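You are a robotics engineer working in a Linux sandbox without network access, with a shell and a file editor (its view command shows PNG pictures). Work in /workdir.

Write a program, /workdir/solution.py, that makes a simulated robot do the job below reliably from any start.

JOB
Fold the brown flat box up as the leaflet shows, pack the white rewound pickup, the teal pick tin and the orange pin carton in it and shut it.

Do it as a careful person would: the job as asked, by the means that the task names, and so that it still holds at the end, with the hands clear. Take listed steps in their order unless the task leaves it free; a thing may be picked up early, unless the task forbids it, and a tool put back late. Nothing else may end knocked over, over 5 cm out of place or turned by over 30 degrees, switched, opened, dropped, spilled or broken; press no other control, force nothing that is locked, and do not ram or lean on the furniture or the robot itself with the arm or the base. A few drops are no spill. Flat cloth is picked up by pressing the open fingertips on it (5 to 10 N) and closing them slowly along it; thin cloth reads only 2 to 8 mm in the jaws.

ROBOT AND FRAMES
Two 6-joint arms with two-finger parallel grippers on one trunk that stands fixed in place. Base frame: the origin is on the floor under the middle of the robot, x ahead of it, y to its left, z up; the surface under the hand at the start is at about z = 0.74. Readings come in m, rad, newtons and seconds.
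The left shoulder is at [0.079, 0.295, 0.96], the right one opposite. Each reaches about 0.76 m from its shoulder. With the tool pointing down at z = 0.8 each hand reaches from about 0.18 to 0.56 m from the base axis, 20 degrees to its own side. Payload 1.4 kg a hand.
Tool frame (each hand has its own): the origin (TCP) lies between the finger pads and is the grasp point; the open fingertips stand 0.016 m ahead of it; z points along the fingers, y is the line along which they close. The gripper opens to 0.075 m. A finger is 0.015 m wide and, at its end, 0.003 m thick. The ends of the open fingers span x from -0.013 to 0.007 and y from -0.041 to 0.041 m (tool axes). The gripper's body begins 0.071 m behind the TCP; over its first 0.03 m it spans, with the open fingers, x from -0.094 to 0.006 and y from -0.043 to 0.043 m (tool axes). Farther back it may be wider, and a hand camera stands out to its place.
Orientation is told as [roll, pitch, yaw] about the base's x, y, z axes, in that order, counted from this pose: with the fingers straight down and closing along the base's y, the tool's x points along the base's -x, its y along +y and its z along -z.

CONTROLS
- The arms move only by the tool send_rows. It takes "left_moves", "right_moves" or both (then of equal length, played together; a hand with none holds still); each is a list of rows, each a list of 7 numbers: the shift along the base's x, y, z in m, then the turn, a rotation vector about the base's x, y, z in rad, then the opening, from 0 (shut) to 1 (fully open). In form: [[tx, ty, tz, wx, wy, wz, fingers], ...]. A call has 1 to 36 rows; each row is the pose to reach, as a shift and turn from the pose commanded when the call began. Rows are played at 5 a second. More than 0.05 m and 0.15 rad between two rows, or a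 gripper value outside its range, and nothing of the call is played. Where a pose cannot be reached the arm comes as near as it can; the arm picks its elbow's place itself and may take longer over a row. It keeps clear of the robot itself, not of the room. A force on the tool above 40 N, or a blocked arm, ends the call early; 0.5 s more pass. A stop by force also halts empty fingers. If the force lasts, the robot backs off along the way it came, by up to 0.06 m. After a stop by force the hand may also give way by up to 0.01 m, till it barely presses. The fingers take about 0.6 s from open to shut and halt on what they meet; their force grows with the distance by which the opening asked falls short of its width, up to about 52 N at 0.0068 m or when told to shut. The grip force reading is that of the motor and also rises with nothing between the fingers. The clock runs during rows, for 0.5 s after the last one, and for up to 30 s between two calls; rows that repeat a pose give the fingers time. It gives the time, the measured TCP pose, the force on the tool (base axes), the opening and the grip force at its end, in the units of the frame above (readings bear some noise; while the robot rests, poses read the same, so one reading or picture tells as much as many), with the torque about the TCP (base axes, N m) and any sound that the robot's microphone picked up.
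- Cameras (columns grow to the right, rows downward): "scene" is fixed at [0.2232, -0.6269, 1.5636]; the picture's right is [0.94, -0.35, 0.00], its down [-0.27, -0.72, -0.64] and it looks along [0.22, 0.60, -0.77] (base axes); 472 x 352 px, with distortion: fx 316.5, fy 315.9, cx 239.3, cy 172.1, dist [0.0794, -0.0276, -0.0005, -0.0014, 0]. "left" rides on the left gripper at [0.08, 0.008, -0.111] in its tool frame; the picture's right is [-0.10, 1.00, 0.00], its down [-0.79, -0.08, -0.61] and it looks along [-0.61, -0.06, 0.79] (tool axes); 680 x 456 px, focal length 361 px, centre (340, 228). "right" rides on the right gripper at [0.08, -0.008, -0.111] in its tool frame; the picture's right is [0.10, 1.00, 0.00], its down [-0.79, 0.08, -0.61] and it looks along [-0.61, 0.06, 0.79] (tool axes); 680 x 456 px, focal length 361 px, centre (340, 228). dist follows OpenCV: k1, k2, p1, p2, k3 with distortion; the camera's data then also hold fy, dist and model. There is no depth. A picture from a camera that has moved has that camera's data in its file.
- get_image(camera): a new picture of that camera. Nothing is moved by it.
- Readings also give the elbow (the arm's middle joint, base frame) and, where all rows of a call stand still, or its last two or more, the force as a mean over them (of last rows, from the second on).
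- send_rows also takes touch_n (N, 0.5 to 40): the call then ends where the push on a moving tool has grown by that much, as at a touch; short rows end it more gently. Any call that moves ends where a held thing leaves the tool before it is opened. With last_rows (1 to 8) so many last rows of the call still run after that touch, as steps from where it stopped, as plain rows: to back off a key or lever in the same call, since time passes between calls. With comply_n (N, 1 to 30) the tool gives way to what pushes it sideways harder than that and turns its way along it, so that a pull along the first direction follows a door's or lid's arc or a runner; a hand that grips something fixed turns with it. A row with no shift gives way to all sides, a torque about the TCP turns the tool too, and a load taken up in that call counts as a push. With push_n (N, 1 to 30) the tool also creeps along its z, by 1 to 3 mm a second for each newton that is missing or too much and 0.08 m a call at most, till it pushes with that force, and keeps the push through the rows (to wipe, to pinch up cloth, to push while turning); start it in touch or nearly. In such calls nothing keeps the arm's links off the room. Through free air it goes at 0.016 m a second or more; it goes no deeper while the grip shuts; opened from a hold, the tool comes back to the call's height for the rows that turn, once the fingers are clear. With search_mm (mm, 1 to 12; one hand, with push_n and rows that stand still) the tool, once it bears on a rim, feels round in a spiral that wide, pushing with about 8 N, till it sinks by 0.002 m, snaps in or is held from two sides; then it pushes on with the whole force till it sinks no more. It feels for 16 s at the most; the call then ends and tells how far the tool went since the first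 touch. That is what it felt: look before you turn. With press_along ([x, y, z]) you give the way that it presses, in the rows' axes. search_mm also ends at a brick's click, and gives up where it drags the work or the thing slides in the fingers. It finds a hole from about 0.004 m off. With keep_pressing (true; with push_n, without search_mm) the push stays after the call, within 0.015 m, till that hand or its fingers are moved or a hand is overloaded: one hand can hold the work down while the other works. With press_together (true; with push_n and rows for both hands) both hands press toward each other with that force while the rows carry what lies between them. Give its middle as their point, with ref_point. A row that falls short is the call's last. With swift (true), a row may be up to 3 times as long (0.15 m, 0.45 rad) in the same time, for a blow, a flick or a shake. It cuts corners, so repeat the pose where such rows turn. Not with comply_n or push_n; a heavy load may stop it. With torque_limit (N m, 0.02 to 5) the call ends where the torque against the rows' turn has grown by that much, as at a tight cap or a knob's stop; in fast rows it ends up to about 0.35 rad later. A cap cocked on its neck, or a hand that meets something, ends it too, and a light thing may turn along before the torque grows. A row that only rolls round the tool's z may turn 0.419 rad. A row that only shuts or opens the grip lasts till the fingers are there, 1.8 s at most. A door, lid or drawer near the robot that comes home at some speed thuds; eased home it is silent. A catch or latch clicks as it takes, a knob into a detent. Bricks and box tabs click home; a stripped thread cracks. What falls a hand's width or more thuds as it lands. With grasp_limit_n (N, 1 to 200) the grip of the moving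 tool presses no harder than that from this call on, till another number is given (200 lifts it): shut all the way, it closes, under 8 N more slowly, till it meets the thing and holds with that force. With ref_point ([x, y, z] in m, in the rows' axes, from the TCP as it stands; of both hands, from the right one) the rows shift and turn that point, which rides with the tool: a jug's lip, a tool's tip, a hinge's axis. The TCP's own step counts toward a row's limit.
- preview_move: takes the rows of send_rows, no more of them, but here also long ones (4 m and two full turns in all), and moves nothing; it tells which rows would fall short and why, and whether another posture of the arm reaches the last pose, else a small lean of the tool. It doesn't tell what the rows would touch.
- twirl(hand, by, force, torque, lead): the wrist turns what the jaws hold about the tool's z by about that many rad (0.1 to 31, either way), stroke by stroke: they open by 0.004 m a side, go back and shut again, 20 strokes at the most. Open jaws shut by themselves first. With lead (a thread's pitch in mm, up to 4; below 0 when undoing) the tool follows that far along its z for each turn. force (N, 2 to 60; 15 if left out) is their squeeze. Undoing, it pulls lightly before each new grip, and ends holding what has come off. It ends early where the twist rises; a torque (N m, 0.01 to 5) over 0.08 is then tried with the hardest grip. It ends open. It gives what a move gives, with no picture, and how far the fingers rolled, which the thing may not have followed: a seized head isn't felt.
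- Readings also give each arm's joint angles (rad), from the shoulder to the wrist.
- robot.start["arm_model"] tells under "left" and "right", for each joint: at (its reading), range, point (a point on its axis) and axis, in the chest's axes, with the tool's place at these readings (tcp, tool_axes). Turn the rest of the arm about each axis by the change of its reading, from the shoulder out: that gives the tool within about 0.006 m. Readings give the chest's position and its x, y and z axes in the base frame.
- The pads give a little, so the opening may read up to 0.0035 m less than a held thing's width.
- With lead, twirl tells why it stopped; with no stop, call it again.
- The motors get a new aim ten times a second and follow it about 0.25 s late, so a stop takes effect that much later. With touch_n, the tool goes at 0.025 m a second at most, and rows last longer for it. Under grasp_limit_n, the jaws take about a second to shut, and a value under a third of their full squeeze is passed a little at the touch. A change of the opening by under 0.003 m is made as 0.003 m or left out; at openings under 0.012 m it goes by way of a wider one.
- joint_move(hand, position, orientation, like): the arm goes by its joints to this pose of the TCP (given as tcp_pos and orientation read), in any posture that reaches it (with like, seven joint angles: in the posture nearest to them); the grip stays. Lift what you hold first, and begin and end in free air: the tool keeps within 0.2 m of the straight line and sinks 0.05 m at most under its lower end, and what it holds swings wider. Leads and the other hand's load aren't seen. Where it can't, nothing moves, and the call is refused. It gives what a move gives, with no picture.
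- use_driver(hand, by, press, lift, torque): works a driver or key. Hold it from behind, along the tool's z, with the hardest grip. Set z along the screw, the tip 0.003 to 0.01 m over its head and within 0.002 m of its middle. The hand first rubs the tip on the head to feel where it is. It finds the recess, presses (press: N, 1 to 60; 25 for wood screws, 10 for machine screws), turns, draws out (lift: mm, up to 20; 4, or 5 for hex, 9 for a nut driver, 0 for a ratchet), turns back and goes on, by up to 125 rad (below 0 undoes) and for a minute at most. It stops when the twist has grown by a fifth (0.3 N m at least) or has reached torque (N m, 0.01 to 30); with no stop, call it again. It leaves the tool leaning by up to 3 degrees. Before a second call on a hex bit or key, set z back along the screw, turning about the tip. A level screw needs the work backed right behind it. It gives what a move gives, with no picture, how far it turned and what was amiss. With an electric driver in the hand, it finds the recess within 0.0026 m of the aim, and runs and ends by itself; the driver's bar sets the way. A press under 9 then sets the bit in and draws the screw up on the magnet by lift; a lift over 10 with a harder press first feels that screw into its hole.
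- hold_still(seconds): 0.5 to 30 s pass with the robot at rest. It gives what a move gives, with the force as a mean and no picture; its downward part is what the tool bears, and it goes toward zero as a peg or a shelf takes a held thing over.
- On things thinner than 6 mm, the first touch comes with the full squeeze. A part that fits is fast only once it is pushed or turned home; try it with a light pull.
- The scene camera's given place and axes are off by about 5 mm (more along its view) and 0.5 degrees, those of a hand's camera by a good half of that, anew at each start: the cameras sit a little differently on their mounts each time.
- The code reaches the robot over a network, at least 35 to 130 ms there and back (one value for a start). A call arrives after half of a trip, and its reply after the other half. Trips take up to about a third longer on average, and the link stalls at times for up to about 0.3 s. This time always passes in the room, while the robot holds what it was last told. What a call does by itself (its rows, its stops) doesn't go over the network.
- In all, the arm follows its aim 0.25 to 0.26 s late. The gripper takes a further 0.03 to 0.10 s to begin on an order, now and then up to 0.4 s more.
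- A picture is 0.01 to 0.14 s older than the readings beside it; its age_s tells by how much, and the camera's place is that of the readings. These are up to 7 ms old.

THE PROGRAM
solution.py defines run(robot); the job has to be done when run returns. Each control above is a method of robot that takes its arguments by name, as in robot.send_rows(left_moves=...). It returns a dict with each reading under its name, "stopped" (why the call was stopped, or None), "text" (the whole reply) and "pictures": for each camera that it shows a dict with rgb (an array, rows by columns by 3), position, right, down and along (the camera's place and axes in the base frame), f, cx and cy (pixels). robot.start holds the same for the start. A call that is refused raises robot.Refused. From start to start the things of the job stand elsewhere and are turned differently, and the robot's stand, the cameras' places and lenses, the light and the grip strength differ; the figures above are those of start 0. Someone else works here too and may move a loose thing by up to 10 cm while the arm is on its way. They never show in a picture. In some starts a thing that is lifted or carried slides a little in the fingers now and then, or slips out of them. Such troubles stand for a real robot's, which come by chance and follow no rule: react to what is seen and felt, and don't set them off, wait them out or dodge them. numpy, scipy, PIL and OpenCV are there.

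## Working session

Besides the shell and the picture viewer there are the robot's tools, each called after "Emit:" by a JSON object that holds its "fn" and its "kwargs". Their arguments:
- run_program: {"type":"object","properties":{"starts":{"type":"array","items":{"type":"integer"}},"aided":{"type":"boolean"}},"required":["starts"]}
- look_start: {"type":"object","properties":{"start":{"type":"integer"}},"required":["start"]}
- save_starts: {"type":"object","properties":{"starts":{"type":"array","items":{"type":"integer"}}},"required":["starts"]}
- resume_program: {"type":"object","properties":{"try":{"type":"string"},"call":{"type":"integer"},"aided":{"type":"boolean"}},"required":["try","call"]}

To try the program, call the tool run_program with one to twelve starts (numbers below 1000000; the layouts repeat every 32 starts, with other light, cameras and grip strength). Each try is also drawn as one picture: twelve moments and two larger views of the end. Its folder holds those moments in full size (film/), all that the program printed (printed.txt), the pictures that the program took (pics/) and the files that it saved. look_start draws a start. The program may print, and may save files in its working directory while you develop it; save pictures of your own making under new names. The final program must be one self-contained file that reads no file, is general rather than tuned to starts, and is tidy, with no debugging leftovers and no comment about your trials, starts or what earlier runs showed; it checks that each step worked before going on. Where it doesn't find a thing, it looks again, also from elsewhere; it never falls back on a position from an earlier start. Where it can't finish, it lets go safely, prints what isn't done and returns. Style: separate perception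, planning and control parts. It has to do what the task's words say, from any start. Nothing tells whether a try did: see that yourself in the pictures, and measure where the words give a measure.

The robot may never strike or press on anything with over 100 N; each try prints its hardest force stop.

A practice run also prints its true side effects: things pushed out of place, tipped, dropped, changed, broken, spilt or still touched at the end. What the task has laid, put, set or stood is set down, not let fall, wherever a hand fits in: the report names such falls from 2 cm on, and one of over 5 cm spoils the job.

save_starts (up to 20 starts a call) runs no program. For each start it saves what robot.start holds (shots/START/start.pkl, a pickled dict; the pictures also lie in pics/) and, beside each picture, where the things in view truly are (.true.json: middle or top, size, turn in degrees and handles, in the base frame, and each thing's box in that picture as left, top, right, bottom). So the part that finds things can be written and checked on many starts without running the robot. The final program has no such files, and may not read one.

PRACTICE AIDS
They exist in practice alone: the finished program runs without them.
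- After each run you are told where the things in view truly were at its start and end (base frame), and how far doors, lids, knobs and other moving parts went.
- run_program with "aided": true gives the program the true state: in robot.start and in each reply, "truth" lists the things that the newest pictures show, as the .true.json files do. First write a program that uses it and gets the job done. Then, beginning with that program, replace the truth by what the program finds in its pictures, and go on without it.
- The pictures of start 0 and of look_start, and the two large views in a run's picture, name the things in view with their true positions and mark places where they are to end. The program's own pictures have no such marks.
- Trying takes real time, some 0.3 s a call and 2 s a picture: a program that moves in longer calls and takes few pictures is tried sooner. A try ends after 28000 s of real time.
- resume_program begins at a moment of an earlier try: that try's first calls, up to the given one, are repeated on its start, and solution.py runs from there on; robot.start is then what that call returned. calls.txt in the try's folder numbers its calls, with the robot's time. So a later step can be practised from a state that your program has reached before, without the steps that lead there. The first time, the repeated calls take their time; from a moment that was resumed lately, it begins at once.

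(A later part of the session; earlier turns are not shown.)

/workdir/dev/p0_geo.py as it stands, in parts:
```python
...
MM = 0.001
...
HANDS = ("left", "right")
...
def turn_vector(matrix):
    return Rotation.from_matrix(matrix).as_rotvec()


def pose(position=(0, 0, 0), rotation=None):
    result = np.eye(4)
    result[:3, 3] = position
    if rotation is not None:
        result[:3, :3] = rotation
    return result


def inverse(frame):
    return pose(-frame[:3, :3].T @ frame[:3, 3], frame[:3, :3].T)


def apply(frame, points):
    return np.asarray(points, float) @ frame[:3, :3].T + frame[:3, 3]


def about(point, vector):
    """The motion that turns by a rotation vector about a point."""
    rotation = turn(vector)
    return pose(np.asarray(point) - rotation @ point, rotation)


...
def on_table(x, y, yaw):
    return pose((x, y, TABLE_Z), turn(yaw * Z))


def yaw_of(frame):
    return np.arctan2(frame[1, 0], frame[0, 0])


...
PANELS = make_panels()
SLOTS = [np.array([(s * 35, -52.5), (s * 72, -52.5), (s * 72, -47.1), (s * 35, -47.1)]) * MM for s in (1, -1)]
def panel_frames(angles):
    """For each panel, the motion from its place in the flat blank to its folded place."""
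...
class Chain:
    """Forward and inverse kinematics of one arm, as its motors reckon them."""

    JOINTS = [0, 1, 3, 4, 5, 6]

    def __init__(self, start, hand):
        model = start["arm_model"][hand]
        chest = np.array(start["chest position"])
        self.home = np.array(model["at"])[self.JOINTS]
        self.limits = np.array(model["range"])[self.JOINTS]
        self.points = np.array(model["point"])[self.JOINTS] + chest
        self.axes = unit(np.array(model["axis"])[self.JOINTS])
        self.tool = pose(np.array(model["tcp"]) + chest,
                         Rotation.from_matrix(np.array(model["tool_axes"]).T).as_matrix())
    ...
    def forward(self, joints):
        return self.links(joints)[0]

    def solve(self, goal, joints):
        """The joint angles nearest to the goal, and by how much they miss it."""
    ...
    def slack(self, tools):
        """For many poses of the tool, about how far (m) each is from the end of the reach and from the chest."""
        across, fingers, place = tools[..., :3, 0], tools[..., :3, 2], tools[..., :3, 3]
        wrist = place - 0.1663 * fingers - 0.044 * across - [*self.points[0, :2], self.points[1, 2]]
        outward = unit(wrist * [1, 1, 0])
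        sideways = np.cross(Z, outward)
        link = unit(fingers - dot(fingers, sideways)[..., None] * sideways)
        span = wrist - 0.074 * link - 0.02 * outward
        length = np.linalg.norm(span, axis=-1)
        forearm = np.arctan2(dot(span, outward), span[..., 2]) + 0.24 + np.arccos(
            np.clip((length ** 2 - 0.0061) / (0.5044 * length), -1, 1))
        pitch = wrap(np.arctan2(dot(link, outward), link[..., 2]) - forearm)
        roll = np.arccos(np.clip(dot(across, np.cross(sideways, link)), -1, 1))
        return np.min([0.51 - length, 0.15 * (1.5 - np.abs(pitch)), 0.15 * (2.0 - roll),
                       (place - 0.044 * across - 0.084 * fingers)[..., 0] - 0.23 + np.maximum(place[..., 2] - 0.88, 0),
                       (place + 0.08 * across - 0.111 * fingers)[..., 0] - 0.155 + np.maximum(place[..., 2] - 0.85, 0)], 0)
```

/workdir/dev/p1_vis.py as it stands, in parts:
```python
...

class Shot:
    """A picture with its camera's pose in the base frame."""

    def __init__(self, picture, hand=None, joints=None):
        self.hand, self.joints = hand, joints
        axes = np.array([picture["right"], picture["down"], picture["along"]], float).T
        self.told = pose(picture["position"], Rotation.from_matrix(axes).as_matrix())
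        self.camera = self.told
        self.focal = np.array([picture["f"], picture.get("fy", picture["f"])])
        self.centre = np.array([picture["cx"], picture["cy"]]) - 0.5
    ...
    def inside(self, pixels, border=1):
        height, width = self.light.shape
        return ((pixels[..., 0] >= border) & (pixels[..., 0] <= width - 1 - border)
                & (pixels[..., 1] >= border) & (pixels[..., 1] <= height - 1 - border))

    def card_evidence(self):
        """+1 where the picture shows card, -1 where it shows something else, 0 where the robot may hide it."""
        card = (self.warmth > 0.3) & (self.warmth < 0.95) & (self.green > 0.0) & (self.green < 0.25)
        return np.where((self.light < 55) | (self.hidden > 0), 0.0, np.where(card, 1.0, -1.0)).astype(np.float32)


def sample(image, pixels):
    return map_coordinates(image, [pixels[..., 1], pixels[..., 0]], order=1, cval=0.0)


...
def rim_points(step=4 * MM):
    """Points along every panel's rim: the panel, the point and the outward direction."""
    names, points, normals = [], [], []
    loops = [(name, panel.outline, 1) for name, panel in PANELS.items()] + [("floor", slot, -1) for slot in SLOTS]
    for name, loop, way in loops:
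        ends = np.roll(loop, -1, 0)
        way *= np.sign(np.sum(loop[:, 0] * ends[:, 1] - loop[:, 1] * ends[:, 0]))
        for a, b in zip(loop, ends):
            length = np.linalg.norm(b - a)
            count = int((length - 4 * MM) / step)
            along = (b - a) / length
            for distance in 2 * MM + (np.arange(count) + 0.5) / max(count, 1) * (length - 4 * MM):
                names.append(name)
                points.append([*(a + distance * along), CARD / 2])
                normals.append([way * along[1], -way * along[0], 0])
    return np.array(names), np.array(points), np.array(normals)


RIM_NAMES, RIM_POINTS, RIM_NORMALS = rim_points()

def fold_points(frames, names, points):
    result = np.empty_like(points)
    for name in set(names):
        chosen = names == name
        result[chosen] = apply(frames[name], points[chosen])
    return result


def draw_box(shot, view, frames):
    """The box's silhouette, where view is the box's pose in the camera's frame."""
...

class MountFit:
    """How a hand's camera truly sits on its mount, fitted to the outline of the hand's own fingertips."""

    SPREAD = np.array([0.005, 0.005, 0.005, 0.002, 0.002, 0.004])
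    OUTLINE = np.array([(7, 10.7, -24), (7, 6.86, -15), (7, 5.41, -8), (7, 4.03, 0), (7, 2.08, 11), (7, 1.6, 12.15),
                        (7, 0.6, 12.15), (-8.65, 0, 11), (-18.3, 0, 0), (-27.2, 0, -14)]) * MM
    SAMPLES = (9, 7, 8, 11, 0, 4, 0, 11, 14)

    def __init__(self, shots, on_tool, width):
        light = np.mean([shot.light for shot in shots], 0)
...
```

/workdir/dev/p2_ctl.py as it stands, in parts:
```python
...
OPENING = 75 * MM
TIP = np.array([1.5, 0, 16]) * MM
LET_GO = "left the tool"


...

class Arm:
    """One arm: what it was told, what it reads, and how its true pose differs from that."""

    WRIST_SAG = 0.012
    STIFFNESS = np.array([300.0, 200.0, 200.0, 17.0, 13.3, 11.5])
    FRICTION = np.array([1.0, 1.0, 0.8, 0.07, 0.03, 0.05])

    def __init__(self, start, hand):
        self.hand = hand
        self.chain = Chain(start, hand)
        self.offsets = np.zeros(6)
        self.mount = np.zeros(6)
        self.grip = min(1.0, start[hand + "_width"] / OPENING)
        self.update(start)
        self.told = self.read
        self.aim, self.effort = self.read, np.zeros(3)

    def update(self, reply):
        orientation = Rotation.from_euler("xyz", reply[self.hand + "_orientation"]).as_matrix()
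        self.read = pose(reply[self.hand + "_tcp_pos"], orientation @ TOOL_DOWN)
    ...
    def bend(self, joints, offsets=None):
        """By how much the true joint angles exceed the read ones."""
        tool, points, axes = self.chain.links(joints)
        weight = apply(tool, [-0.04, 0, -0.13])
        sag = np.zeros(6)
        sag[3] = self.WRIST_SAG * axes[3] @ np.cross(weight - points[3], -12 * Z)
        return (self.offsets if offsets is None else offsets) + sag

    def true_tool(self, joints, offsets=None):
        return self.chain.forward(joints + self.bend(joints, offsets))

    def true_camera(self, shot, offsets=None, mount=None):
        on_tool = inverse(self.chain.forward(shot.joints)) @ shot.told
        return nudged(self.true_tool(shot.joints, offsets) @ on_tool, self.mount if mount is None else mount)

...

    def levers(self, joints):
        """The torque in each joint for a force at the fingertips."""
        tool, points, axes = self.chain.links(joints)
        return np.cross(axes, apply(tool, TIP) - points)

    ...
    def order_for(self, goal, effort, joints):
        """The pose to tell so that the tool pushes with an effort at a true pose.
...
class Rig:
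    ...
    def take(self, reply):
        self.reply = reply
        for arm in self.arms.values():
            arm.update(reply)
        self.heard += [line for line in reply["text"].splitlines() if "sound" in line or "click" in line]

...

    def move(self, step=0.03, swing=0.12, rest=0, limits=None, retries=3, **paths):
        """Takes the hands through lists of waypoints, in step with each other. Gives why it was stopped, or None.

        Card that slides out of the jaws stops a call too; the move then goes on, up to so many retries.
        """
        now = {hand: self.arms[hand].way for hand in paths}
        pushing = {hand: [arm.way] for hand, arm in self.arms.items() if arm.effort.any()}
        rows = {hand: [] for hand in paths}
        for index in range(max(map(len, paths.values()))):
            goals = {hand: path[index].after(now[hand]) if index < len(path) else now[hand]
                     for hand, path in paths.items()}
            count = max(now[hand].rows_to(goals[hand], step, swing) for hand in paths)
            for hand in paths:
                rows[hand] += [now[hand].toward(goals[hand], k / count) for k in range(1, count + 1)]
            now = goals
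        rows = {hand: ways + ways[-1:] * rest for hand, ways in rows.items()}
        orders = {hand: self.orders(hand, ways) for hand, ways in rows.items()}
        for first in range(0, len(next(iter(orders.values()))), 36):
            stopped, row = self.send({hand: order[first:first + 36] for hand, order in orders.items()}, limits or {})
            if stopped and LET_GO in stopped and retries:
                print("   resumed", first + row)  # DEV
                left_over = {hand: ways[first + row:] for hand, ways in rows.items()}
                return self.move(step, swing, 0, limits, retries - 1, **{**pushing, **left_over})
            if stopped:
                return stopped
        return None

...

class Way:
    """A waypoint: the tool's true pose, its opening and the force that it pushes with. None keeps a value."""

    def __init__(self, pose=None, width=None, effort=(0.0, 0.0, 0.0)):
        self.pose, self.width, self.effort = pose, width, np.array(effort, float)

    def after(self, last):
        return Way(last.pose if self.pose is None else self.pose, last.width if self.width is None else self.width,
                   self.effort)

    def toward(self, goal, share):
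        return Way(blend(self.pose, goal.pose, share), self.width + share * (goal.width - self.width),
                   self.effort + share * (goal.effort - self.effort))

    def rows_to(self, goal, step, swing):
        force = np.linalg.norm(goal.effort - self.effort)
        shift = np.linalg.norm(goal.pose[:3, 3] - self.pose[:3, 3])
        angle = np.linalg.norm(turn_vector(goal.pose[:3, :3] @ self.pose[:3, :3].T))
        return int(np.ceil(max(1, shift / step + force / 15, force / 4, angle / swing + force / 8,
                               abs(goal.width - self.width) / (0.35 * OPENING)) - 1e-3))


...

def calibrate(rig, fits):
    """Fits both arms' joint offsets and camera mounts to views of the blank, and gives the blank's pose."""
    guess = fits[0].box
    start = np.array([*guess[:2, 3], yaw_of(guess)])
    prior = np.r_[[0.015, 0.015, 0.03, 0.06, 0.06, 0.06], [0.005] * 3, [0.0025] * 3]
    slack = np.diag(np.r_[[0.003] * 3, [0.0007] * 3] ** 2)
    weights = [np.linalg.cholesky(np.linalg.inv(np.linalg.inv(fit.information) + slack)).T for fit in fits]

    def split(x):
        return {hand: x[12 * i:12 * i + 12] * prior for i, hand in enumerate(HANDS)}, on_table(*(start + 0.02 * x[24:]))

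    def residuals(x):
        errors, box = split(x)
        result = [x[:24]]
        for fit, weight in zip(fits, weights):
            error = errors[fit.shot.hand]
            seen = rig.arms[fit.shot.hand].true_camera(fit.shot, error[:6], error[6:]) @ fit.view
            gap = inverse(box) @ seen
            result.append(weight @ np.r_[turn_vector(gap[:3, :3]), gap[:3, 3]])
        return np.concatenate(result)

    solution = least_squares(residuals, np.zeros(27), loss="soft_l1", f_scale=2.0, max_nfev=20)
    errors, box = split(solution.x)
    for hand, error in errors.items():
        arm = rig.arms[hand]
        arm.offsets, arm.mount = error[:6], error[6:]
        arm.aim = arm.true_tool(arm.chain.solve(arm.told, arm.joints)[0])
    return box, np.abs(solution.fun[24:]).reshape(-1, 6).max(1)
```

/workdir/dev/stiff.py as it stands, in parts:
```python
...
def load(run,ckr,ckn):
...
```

```bash
cd /workdir/dev; python - <<'E'
p='p0_geo.py'; s=open(p).read()
a=s.index("        return np.min([0.51 - length"); 
s=s[:a]+'''        margins = [0.51 - length, 0.15 * (1.5 - np.abs(pitch)), 0.15 * (2.0 - roll)]
        camera, body = place + 0.08 * across - 0.118 * fingers, place - 0.044 * across - 0.078 * fingers
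        for point, from_beam, from_shoulder in ((camera, 0.043, 0.1), (body, 0.065, 0.125)):
            beyond = point[..., ::2] - self.BEAM_CORNER
            margins += [np.linalg.norm(np.maximum(beyond, 0), axis=-1) + np.minimum(beyond.max(-1), 0) - from_beam,
                        np.linalg.norm(point[..., :2] - self.points[0, :2], axis=-1) - from_shoulder]
        return np.min(margins + [camera[..., 0] - 0.13], 0)


'''
s=s.replace('''    JOINTS = [0, 1, 3, 4, 5, 6]
''','''    JOINTS = [0, 1, 3, 4, 5, 6]
    BEAM_CORNER = (0.157, 0.832)
''')
open(p,'w').write(s)

p='p2_ctl.py'; s=open(p).read()
s=s.replace('''class Arm:
''','''class Setback(Exception):
    """A step went wrong in a way that may be put right."""


class Arm:
''')
s=s.replace('''    WRIST_SAG = 0.012
''','''    FLEX = np.array([0.0, 0.0007, 0.0042, 0.017, 0.008, 0.0])
''')
s=s.replace('''        weight = apply(tool, [-0.04, 0, -0.13])
        sag = np.zeros(6)
        sag[3] = self.WRIST_SAG * axes[3] @ np.cross(weight - points[3], -12 * Z)
        return (self.offsets if offsets is None else offsets) + sag
''','''        centres = np.array([(points[1] + points[2]) / 2, 0.375 * points[2] + 0.625 * points[3],
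                            apply(tool, [-0.04, 0, -0.13])])
        weights = np.array([(14, 16, 12), (14, 16, 12), (0, 16, 12), (0, 0, 12), (0, 0, 12), (0, 0, 12)])
        torques = -np.cross(axes, weights @ centres - weights.sum(1)[:, None] * points)[:, 2]
        return (self.offsets if offsets is None else offsets) + self.FLEX * torques
''')
s=s.replace('''        self.aim, self.effort = self.read, np.zeros(3)

    def update''','''        self.aim, self.effort = self.read, np.zeros(3)
        self.adrift = False

    def update''')
a=s.index("    def move(self, step=0.03"); b=s.index("class Way:")
s=s[:a]+'''    def move(self, step=0.03, swing=0.12, rest=0, grip=None, retries=3, **paths):
        """Takes the hands through lists of waypoints, in step with each other, with a limit on the grip (N).

        Card that slides out of the jaws stops a call too; the move then goes on, up to so many retries.
        """
        now = {hand: self.arms[hand].way for hand in paths}
        pushing = {hand: [arm.way] for hand, arm in self.arms.items() if arm.effort.any()}
        rows = {hand: [] for hand in paths}
        for index in range(max(map(len, paths.values()))):
            goals = {hand: path[index].after(now[hand]) if index < len(path) else now[hand]
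                     for hand, path in paths.items()}
            count = max(now[hand].rows_to(goals[hand], step, swing) for hand in paths)
            for hand in paths:
                rows[hand] += [now[hand].toward(goals[hand], k / count) for k in range(1, count + 1)]
            now = goals
        rows = {hand: ways + ways[-1:] * rest for hand, ways in rows.items()}
        orders = {hand: self.orders(hand, ways) for hand, ways in rows.items()}
        for first in range(0, len(next(iter(orders.values()))), 36):
            stopped, row = self.send({hand: order[first:first + 36] for hand, order in orders.items()}, grip)
            if stopped and LET_GO in stopped and retries:
                print("   resumed", first + row)  # DEV
                left_over = {hand: ways[first + row:] for hand, ways in rows.items()}
                return self.move(step, swing, 0, grip, retries - 1, **{**pushing, **left_over})
            if stopped:
                raise Setback(stopped)

    def orders(self, hand, ways):
        arm, joints, result = self.arms[hand], self.arms[hand].joints, []
        for way in ways:
            order, joints, miss = arm.order_for(way.pose, way.effort, joints)
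            if miss > 0.004:
                raise Setback(f"the {hand} hand is {OUT_OF_REACH} at {np.round(way.pose[:3, 3], 3)}")
            result.append((order, way))
        return result

    def send(self, orders, grip):
        """Plays rows. Gives why they were cut short, or None, and the last row that was begun."""
        arguments = {"grasp_limit_n": grip} if grip else {}
        for hand, order in orders.items():
            told = self.arms[hand].told
            arguments[hand + "_moves"] = [[*map(float, goal[:3, 3] - told[:3, 3]),
                                           *map(float, turn_vector(goal[:3, :3] @ told[:3, :3].T)),
                                           float(np.clip(way.width / OPENING, 0, 1))] for goal, way in order]
        self.take(self.robot.send_rows(**arguments))
        short = [line for line in self.reply["text"].splitlines() if OUT_OF_REACH in line]
        stopped = self.reply["stopped"] or "".join(short) or None
        named = re.search(r"row (\\d+)", stopped or "")
        for hand, order in orders.items():
            arm = self.arms[hand]
            row = min(int(named[1]), len(order)) - 1 if named else len(order) - 1
            arm.told, way = order[row]
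            arm.aim, arm.grip, arm.effort = way.pose, way.width / OPENING, way.effort
        for hand in HANDS if self.reply["stopped"] else orders if short else ():
            self.arms[hand].rest_here(adrift=not self.reply["stopped"])
        return stopped, row

    def settle(self):
        """Gives each arm whose commanded pose is no longer known a new one: the pose that it has."""
        for hand, arm in self.arms.items():
            if arm.adrift:
                self.take(self.robot.joint_move(hand=hand, position=list(self.reply[hand + "_tcp_pos"]),
                                                orientation=list(self.reply[hand + "_orientation"]),
                                                like=list(self.reply[hand + "_joint angles"])))
                arm.rest_here()


'''+s[b:]
s=s.replace('''    def levers(self, joints):''','''    def rest_here(self, adrift=False):
        self.told, self.aim, self.effort, self.adrift = self.read, self.tool, np.zeros(3), adrift

    def levers(self, joints):''')
s=s.replace('''LET_GO = "left the tool"
''','''LET_GO, OUT_OF_REACH = "left the tool", "out of reach"
''')
s=s.replace('''    def rows_to(self''','''    def strained(self):
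        """About the pose that the soft arm has to be told for this."""
        wrist = apply(self.pose, (-0.044, 0, -0.2))
        swing = np.cross(apply(self.pose, TIP) - wrist, self.effort) / 14
        return pose(self.effort * [1.2, 1.2, 0.6] * MM) @ about(wrist, swing) @ self.pose

    def rows_to(self''')
a=s.index("def calibrate")
s=s[:a]+'''def calibrate(rig, fits):
    """Fits both arms' joint offsets and camera mounts to views of the blank and of the open fingers.

    Gives the blank's pose and how badly the worst view agrees.
    """
    mounts = []
    for hand, arm in rig.arms.items():
        shots = [fit.shot for fit in fits if fit.shot.hand == hand]
        mounts.append(MountFit(shots, inverse(arm.chain.forward(shots[0].joints)) @ shots[0].told, OPENING))
    print("mounts", [round(float(m.share), 2) for m in mounts])  # DEV
    guess = fits[0].box
    start = np.array([*guess[:2, 3], yaw_of(guess)])
    spread = np.r_[[0.015, 0.015, 0.03, 0.06, 0.06, 0.06], MountFit.SPREAD]
    slack = np.diag(np.r_[[0.003] * 3, [0.0007] * 3] ** 2)
    weights = [np.linalg.cholesky(np.linalg.inv(np.linalg.inv(fit.information) + slack)).T for fit in fits]

    def split(x):
        return dict(zip(HANDS, x[:24].reshape(2, 12) * spread)), on_table(*(start + 0.02 * x[24:]))

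    def residuals(x):
        errors, box = split(x)
        result = [np.r_[error[:6] / spread[:6], 0.7 * mount.weight @ (error[6:] - mount.change)]
                  for error, mount in zip(errors.values(), mounts)]
        for fit, weight in zip(fits, weights):
            error = errors[fit.shot.hand]
            seen = rig.arms[fit.shot.hand].true_camera(fit.shot, error[:6], error[6:]) @ fit.view
            gap = inverse(box) @ seen
            result.append(weight @ np.r_[turn_vector(gap[:3, :3]), gap[:3, 3]])
        return np.concatenate(result)

    first = np.concatenate([np.r_[np.zeros(6), mount.change] / spread for mount in mounts] + [np.zeros(3)])
    solution = least_squares(residuals, first, loss="soft_l1", f_scale=2.0, max_nfev=20)
    errors, box = split(solution.x)
    for hand, error in errors.items():
        arm = rig.arms[hand]
        arm.offsets, arm.mount = error[:6], error[6:]
        arm.aim = arm.true_tool(arm.chain.solve(arm.told, arm.joints)[0])
    print("misfits", np.abs(solution.fun[24:]).reshape(-1, 6).max(1))  # DEV
    return box, np.abs(solution.fun[24:]).max()


'''
open(p,'w').write(s)

p='p1_vis.py'; s=open(p).read()
s=s.replace('''class MountFit:
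''','''def branch(name):
    """A panel and all that hang on it."""
    return [name] + [far for near, panel in PANELS.items() if panel.parent == name for far in branch(near)]


def scan_fold(shot, view, angles, name, choices):
    """The angle of a fold at which the box best covers the card in a picture, with its cut edges on sharp lines."""
    evidence, edges = shot.card_evidence(), shot.edges()
    chosen = np.isin(RIM_NAMES, branch(name)) & RIM_CUT
    area = cv2.contourArea(np.float32(PANELS[name].outline * shot.focal[0] / np.linalg.norm(view[:3, 3])))
    scores = []
    for angle in choices:
        frames = panel_frames({**angles, name: angle})
        pixels = shot.pixels(apply(view, fold_points(frames, RIM_NAMES[chosen], RIM_POINTS[chosen])))
        sharp = np.where(shot.inside(pixels), sample(edges, pixels), UNSEEN_EDGE)
        scores.append(sharp.mean() + 0.5 * evidence[draw_box(shot, view, frames) > 0].sum() / area)
    shot.scores = scores  # DEV
    return choices[np.argmax(scores)]


class MountFit:
''')
s=s.replace('''    def card_evidence(self):''','''    def edges(self):
        """From 0 where the picture is smooth to 1 on a sharp line."""
        slopes = [cv2.Sobel(image, cv2.CV_32F, *order) / 8 for image in (np.log(self.light + 10), self.warmth)
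                  for order in ((1, 0), (0, 1))]
        strength = cv2.GaussianBlur(np.minimum(np.linalg.norm(slopes, axis=0) / 0.08, 1), (0, 0), 1.2)
        return np.where(self.hidden > 0, UNSEEN_EDGE, strength)

    def card_evidence(self):''')
s=s.replace('''class Shot:
''','''UNSEEN_EDGE = 0.3


class Shot:
''',1).replace("=====\n\n\nUNSEEN","=====\n\nUNSEEN")
s=s.replace('''    """Points along every panel's rim: the panel, the point and the outward direction."""
    names, points, normals = [], [], []
    loops = [(name, panel.outline, 1) for name, panel in PANELS.items()] + [("floor", slot, -1) for slot in SLOTS]
    for name, loop, way in loops:''','''    """Points along every panel's rim: the panel, the point, the outward direction and whether the rim is cut there."""
    names, points, normals, cut = [], [], [], []
    loops = [(name, panel.outline, panel.creases, 1) for name, panel in PANELS.items()]
    for name, loop, creases, way in loops + [("floor", slot, (), -1) for slot in SLOTS]:''')
s=s.replace("        for a, b in zip(loop, ends):\n","        for index, (a, b) in enumerate(zip(loop, ends)):\n")
s=s.replace('''                normals.append([way * along[1], -way * along[0], 0])
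    return np.array(names), np.array(points), np.array(normals)''','''                normals.append([way * along[1], -way * along[0], 0])
                cut.append(index not in creases)
    return np.array(names), np.array(points), np.array(normals), np.array(cut)''')
s=s.replace("RIM_NAMES, RIM_POINTS, RIM_NORMALS = rim_points()","RIM_NAMES, RIM_POINTS, RIM_NORMALS, RIM_CUT = rim_points()")
open(p,'w').write(s)
E
python - <<'E'
import sys; sys.path.insert(0,'/workdir/dev')
from h import *
for n,p in PANELS.items():
    o=p.outline*1000; print(n,[(o[i].tolist(),o[(i+1)%len(o)].tolist()) for i in p.creases])
T,J,bad=pickle.load(open('/workdir/tmp/body.pkl','rb')); st=pickle.load(open('/workdir/shots/0/start.pkl','rb')); sl=Chain(st,'left').slack(T)
print(np.sort(sl[bad])[-12:]*1000,(sl[~bad]<0).sum())
E
```

```text
floor [([96.5, -56.6], [96.5, 56.6]), ([96.5, 56.6], [-96.5, 56.6]), ([-96.5, 56.6], [-96.5, -56.6]), ([-96.5, -56.6], [96.5, -56.6])]
front [([98.0, -56.6], [-98.0, -56.6]), ([-98.0, -99.70000000000002], [98.0, -99.70000000000002])]
top [([94.3, -99.70000000000002], [-94.3, -99.70000000000002]), ([-94.0, -106.5], [94.0, -106.5])]
inner [([94.0, -106.5], [-94.0, -106.5])]
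back [([96.5, 99.8], [-96.5, 99.8]), ([-96.5, 56.6], [96.5, 56.6])]
lid [([92.0, 99.8], [92.0, 202.6]), ([92.0, 202.6], [-92.0, 202.6]), ([-92.0, 202.6], [-92.0, 99.8]), ([-92.0, 99.8], [92.0, 99.8])]
flap [([-88.0, 202.6], [88.0, 202.6])]
right side [([96.5, -53.0], [139.9, -53.0]), ([139.9, 53.0], [96.5, 53.0]), ([96.5, 53.0], [96.5, -53.0])]
right front ear [([138.0, -53.0], [100.0, -53.0])]
right back ear [([138.0, 53.0], [99.6, 53.0])]
right wing [([92.0, 196.8], [92.0, 107.9])]
left side [([-96.5, -53.0], [-139.9, -53.0]), ([-139.9, 53.0], [-96.5, 53.0]), ([-96.5, 53.0], [-96.5, -53.0])]
left front ear [([-138.0, -53.0], [-100.0, -53.0])]
left back ear [([-138.0, 53.0], [-99.6, 53.0])]
left wing [([-92.0, 196.8], [-92.0, 107.9])]
[-3.2 -3.  -2.5 -1.7 -1.5 -0.6 -0.5 -0.4  0.1  0.4  2.5  9.4] 212
```

```bash
cd /workdir; ls; ls dev; wc -l dev/*.py
```

```text
dev
dev_bak1
pics
runs
shots
solution.py
start0
tmp
__pycache__
ba.py
base.py
cal1.py
clear.py
col.py
fake.py
flat.py
g1.py
h.py
k1.py
lg.py
m0.py
m1.py
m2.py
mont.py
p0_geo.py
p1_vis.py
p2_ctl.py
p3_job.py
p4_run.py
r1.py
stiff.py
synth.py
t_find.py
top.py
trace.py
zoom.py
    29 dev/ba.py
    65 dev/base.py
    22 dev/cal1.py
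    27 dev/clear.py
    14 dev/col.py
    52 dev/fake.py
    66 dev/flat.py
    17 dev/g1.py
    77 dev/h.py
    13 dev/k1.py
     6 dev/lg.py
    21 dev/m0.py
     9 dev/m1.py
    15 dev/m2.py
    11 dev/mont.py
   268 dev/p0_geo.py
   403 dev/p1_vis.py
   269 dev/p2_ctl.py
   523 dev/p3_job.py
   400 dev/p4_run.py
    16 dev/r1.py
    29 dev/stiff.py
    12 dev/synth.py
    15 dev/t_find.py
    19 dev/top.py
     9 dev/trace.py
     8 dev/zoom.py
  2415 total
```

```bash
cd /workdir; cat dev/p0_geo.py
```

```text
"""Folds a flat mailer box, packs three small things in it and shuts it."""
import re
from functools import lru_cache
from itertools import product

import cv2
import numpy as np
from scipy.ndimage import distance_transform_edt, map_coordinates
from scipy.optimize import least_squares
from scipy.spatial import cKDTree
from scipy.spatial.transform import Rotation

# ============================================================================
# Geometry: poses, the box, the hand and the arm
# ============================================================================

MM = 0.001
DEG = np.pi / 180
TABLE_Z = 0.74
CARD = 3 * MM
X, Y, Z = np.eye(3)
TOOL_DOWN = np.diag([-1.0, 1.0, -1.0])
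HANDS = ("left", "right")


def turn(vector):
    """The matrix of a rotation vector."""
    return cv2.Rodrigues(np.asarray(vector, float).reshape(3, 1))[0]


def turn_vector(matrix):
    return Rotation.from_matrix(matrix).as_rotvec()


def pose(position=(0, 0, 0), rotation=None):
    result = np.eye(4)
    result[:3, 3] = position
    if rotation is not None:
        result[:3, :3] = rotation
    return result


def inverse(frame):
    return pose(-frame[:3, :3].T @ frame[:3, 3], frame[:3, :3].T)


def apply(frame, points):
    return np.asarray(points, float) @ frame[:3, :3].T + frame[:3, 3]


def about(point, vector):
    """The motion that turns by a rotation vector about a point."""
    rotation = turn(vector)
    return pose(np.asarray(point) - rotation @ point, rotation)


def blend(first, second, share):
    swing = turn_vector(second[:3, :3] @ first[:3, :3].T)
    return pose(first[:3, 3] + share * (second[:3, 3] - first[:3, 3]), turn(share * swing) @ first[:3, :3])


def on_table(x, y, yaw):
    return pose((x, y, TABLE_Z), turn(yaw * Z))


def yaw_of(frame):
    return np.arctan2(frame[1, 0], frame[0, 0])


def wrap(angle, period=2 * np.pi):
    return (angle + period / 2) % period - period / 2


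def unit(vector):
    return vector / np.linalg.norm(vector, axis=-1, keepdims=True)


def dot(first, second):
    return np.sum(first * second, -1)


class Panel:
    """One stiff piece of the blank, in the flat blank's frame (mm).

    The frame lies on the table under the middle of the box's floor: x runs to
    the right along the long walls and y toward the lid.
    """

    def __init__(self, parent, hinge, axis, outline, creases):
        self.parent = parent
        self.hinge = np.array([*hinge, 1.5]) * MM
        self.axis = np.array(axis, float)
        self.outline = np.array(outline, float) * MM
        self.creases = creases


def make_panels():
    def both_halves(half):
        return half + [(-x, y) for x, y in half[::-1]]

    panels = {
        "floor": Panel(None, (0, 0), X, both_halves([(96.5, -56.6), (96.5, 56.6)]), (0, 1, 2, 3)),
        "front": Panel("floor", (0, -56.6), -X, both_halves([(98, -99.7), (98, -56.6)]), (1, 3)),
        "top": Panel("front", (0, -99.7), -X, both_halves([(94, -106.5), (94.3, -99.7)]), (1, 3)),
        "inner": Panel("top", (0, -106.5), -X, both_halves(
            [(36, -147.7), (38, -150.7), (69, -150.7), (71, -147.7), (91, -147.7), (94, -106.5)]), (5,)),
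        "back": Panel("floor", (0, 56.6), X, both_halves([(96.5, 56.6), (96.5, 99.8)]), (1, 3)),
        "lid": Panel("back", (0, 99.8), X, both_halves([(92, 99.8), (92, 202.6)]), (0, 1, 2, 3)),
        "flap": Panel("lid", (0, 202.6), X, both_halves([(88, 202.6), (76, 238.2)]), (3,)),
    }
    for name, s in (("right", 1), ("left", -1)):
        def sided(outline, s=s):
            return [(s * x, y) for x, y in outline]

        panels[name + " side"] = Panel("floor", (s * 96.5, 0), -s * Y, sided(
            [(96.5, -53), (139.9, -53), (139.9, 53), (96.5, 53)]), (0, 2, 3))
        panels[name + " front ear"] = Panel(name + " side", (0, -53), -X, sided(
            [(100, -53), (100, -109.1), (128.1, -109.1), (138, -89.4), (138, -53)]), (4,))
        panels[name + " back ear"] = Panel(name + " side", (0, 53), X, sided(
            [(99.6, 53), (99.6, 104.1), (128.1, 104.1), (138, 84.1), (138, 53)]), (4,))
        panels[name + " wing"] = Panel("lid", (s * 92, 0), -s * Y, sided(
            [(92, 107.9), (100.5, 109.6), (109.7, 116.1), (119.1, 129.2), (127.5, 145.4), (127.5, 183.1),
             (92, 196.8)]), (6,))
    return panels


PANELS = make_panels()
SLOTS = [np.array([(s * 35, -52.5), (s * 72, -52.5), (s * 72, -47.1), (s * 35, -47.1)]) * MM for s in (1, -1)]


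def panel_frames(angles):
    """For each panel, the motion from its place in the flat blank to its folded place."""
    frames = {}
    for name, panel in PANELS.items():
        fold = about(panel.hinge, panel.axis * angles.get(name, 0.0))
        frames[name] = frames[panel.parent] @ fold if panel.parent else fold
    return frames


class Item:
    """A thing to pack, as a prism (mm): its outline, and the heights between which it shows its colour."""

    def __init__(self, length, width, rounding, coloured):
        angles = np.arange(0.5, 24) * np.pi / 12
        rim = np.c_[np.cos(angles), np.sin(angles)]
        self.length, self.width, self.rounding = length, width, rounding
        self.outline = (np.sign(rim) * [length / 2 - rounding, width / 2 - rounding] + rounding * rim) * MM
        self.coloured = np.concatenate([np.c_[self.outline, np.full(24, height * MM)] for height in coloured])

    def surface(self):
        points = block((-self.length / 2, -self.width / 2, 0), (self.length / 2, self.width / 2, 17), 4)
        return points[self.distance(points) < 0.5 * MM]

    def distance(self, points):
        """From its outline, for points in its own frame."""
        beyond = np.abs(points[..., :2]) - (np.array([self.length, self.width]) / 2 - self.rounding) * MM
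        return np.linalg.norm(np.maximum(beyond, 0), axis=-1) + np.minimum(beyond.max(-1), 0) - self.rounding * MM


ITEMS = {"pickup": Item(70, 18, 9, (13, 16)), "tin": Item(48, 48, 24, (10, 16)), "carton": Item(50, 34, 0, (0, 17))}


def finger_edges(width=0.0):
    """Points along the long edges of both fingers, in the tool's frame."""
    z = np.arange(16.0, -50.0, -1.0)
    slanted = np.interp(z, [-50, -45, -35, -20, 0, 16], [-98, -75, -52, -36, -17, -4])
    thickness = np.interp(z, [-60, -30, -10, 0, 16], [27, 14, 7, 5, 2.5])
    return np.concatenate([np.c_[x, side * (y * MM + width / 2) / MM, z] * MM for side in (-1, 1)
                           for x in (slanted, 0 * z + 7) for y in (0 * z, thickness)])


def block(low, high, spacing):
    """Points all over the faces of a block (mm)."""
    axes = [np.linspace(a, b, max(2, int((b - a) / spacing) + 1)) for a, b in zip(low, high)]
    points = np.stack(np.meshgrid(*axes), -1).reshape(-1, 3)
    return points[((points == low) | (points == high)).any(1)] * MM


GRIPPER_BODY = block((-94, -55, -101), (6, 55, -71), 10)
WRIST_AND_CAMERA = np.r_[block((-74, -30, -260), (-14, 30, -101), 12), block((-14, -15, -150), (80, 15, -125), 12),
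                         apply(pose((0.08, 0, -0.111), turn(-0.66 * Y)), block((-21, -29, -23), (21, 29, 3), 8))]


def hand_points(width):
    """Points all over a hand, in the tool's frame."""
    half = width / MM / 2 + 27
    return np.r_[finger_edges(width)[::3], block((-98, -half, -71), (7, half, -50), 10), GRIPPER_BODY, WRIST_AND_CAMERA]


def within(outline, points):
    """Which points lie inside a convex outline."""
    hull = cv2.convexHull(np.float32(outline / MM))[:, 0] * MM
    sides, offsets = np.roll(hull, -1, 0) - hull, points[:, None, :2] - hull
    return (sides[:, 0] * offsets[..., 1] - sides[:, 1] * offsets[..., 0] >= 0).all(1)


def outer_gap(name, frame, points):
    """The least distance of the points over a panel from its outer face."""
    local = apply(inverse(frame), points)
    over = within(PANELS[name].outline, local)
    return -local[over, 2].max() if over.any() else np.inf


class Chain:
    """Forward and inverse kinematics of one arm, as its motors reckon them."""

    JOINTS = [0, 1, 3, 4, 5, 6]
    BEAM_CORNER = (0.157, 0.832)

    def __init__(self, start, hand):
        model = start["arm_model"][hand]
        chest = np.array(start["chest position"])
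        self.home = np.array(model["at"])[self.JOINTS]
        self.limits = np.array(model["range"])[self.JOINTS]
        self.points = np.array(model["point"])[self.JOINTS] + chest
        self.axes = unit(np.array(model["axis"])[self.JOINTS])
        self.tool = pose(np.array(model["tcp"]) + chest,
                         Rotation.from_matrix(np.array(model["tool_axes"]).T).as_matrix())

    def links(self, joints):
        """The tool's pose and a point and the direction of each joint's axis."""
        frame, points, axes = np.eye(4), [], []
        for point, axis, change in zip(self.points, self.axes, joints - self.home):
            points.append(apply(frame, point))
            axes.append(frame[:3, :3] @ axis)
            frame = frame @ about(point, axis * change)
        return frame @ self.tool, np.array(points), np.array(axes)

    def forward(self, joints):
        return self.links(joints)[0]

    def solve(self, goal, joints):
        """The joint angles nearest to the goal, and by how much they miss it."""
        for _ in range(30):
            tool, points, axes = self.links(joints)
            error = np.r_[goal[:3, 3] - tool[:3, 3], 0.2 * turn_vector(goal[:3, :3] @ tool[:3, :3].T)]
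            if np.abs(error).max() < 2e-5:
                break
            jacobian = np.vstack([np.cross(axes, tool[:3, 3] - points).T, 0.2 * axes.T])
            step = np.linalg.solve(jacobian.T @ jacobian + 1e-5 * np.eye(6), jacobian.T @ error)
            joints = np.clip(joints + step * min(1.0, 0.4 / np.abs(step).max()), *self.limits.T)
        return joints, np.linalg.norm(error)

    def margin(self, joints):
        return np.minimum(joints - self.limits[:, 0], self.limits[:, 1] - joints).min()

    def slack(self, tools):
        """For many poses of the tool, about how far (m) each is from the end of the reach and from the chest."""
        across, fingers, place = tools[..., :3, 0], tools[..., :3, 2], tools[..., :3, 3]
        wrist = place - 0.1663 * fingers - 0.044 * across - [*self.points[0, :2], self.points[1, 2]]
        outward = unit(wrist * [1, 1, 0])
        sideways = np.cross(Z, outward)
        link = unit(fingers - dot(fingers, sideways)[..., None] * sideways)
        span = wrist - 0.074 * link - 0.02 * outward
        length = np.linalg.norm(span, axis=-1)
        forearm = np.arctan2(dot(span, outward), span[..., 2]) + 0.24 + np.arccos(
            np.clip((length ** 2 - 0.0061) / (0.5044 * length), -1, 1))
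        pitch = wrap(np.arctan2(dot(link, outward), link[..., 2]) - forearm)
        roll = np.arccos(np.clip(dot(across, np.cross(sideways, link)), -1, 1))
        margins = [0.51 - length, 0.15 * (1.5 - np.abs(pitch)), 0.15 * (2.0 - roll)]
        camera, body = place + 0.08 * across - 0.118 * fingers, place - 0.044 * across - 0.078 * fingers
        for point, from_beam, from_shoulder in ((camera, 0.043, 0.1), (body, 0.065, 0.125)):
            beyond = point[..., ::2] - self.BEAM_CORNER
            margins += [np.linalg.norm(np.maximum(beyond, 0), axis=-1) + np.minimum(beyond.max(-1), 0) - from_beam,
                        np.linalg.norm(point[..., :2] - self.points[0, :2], axis=-1) - from_shoulder]
        return np.min(margins + [camera[..., 0] - 0.13], 0)
```

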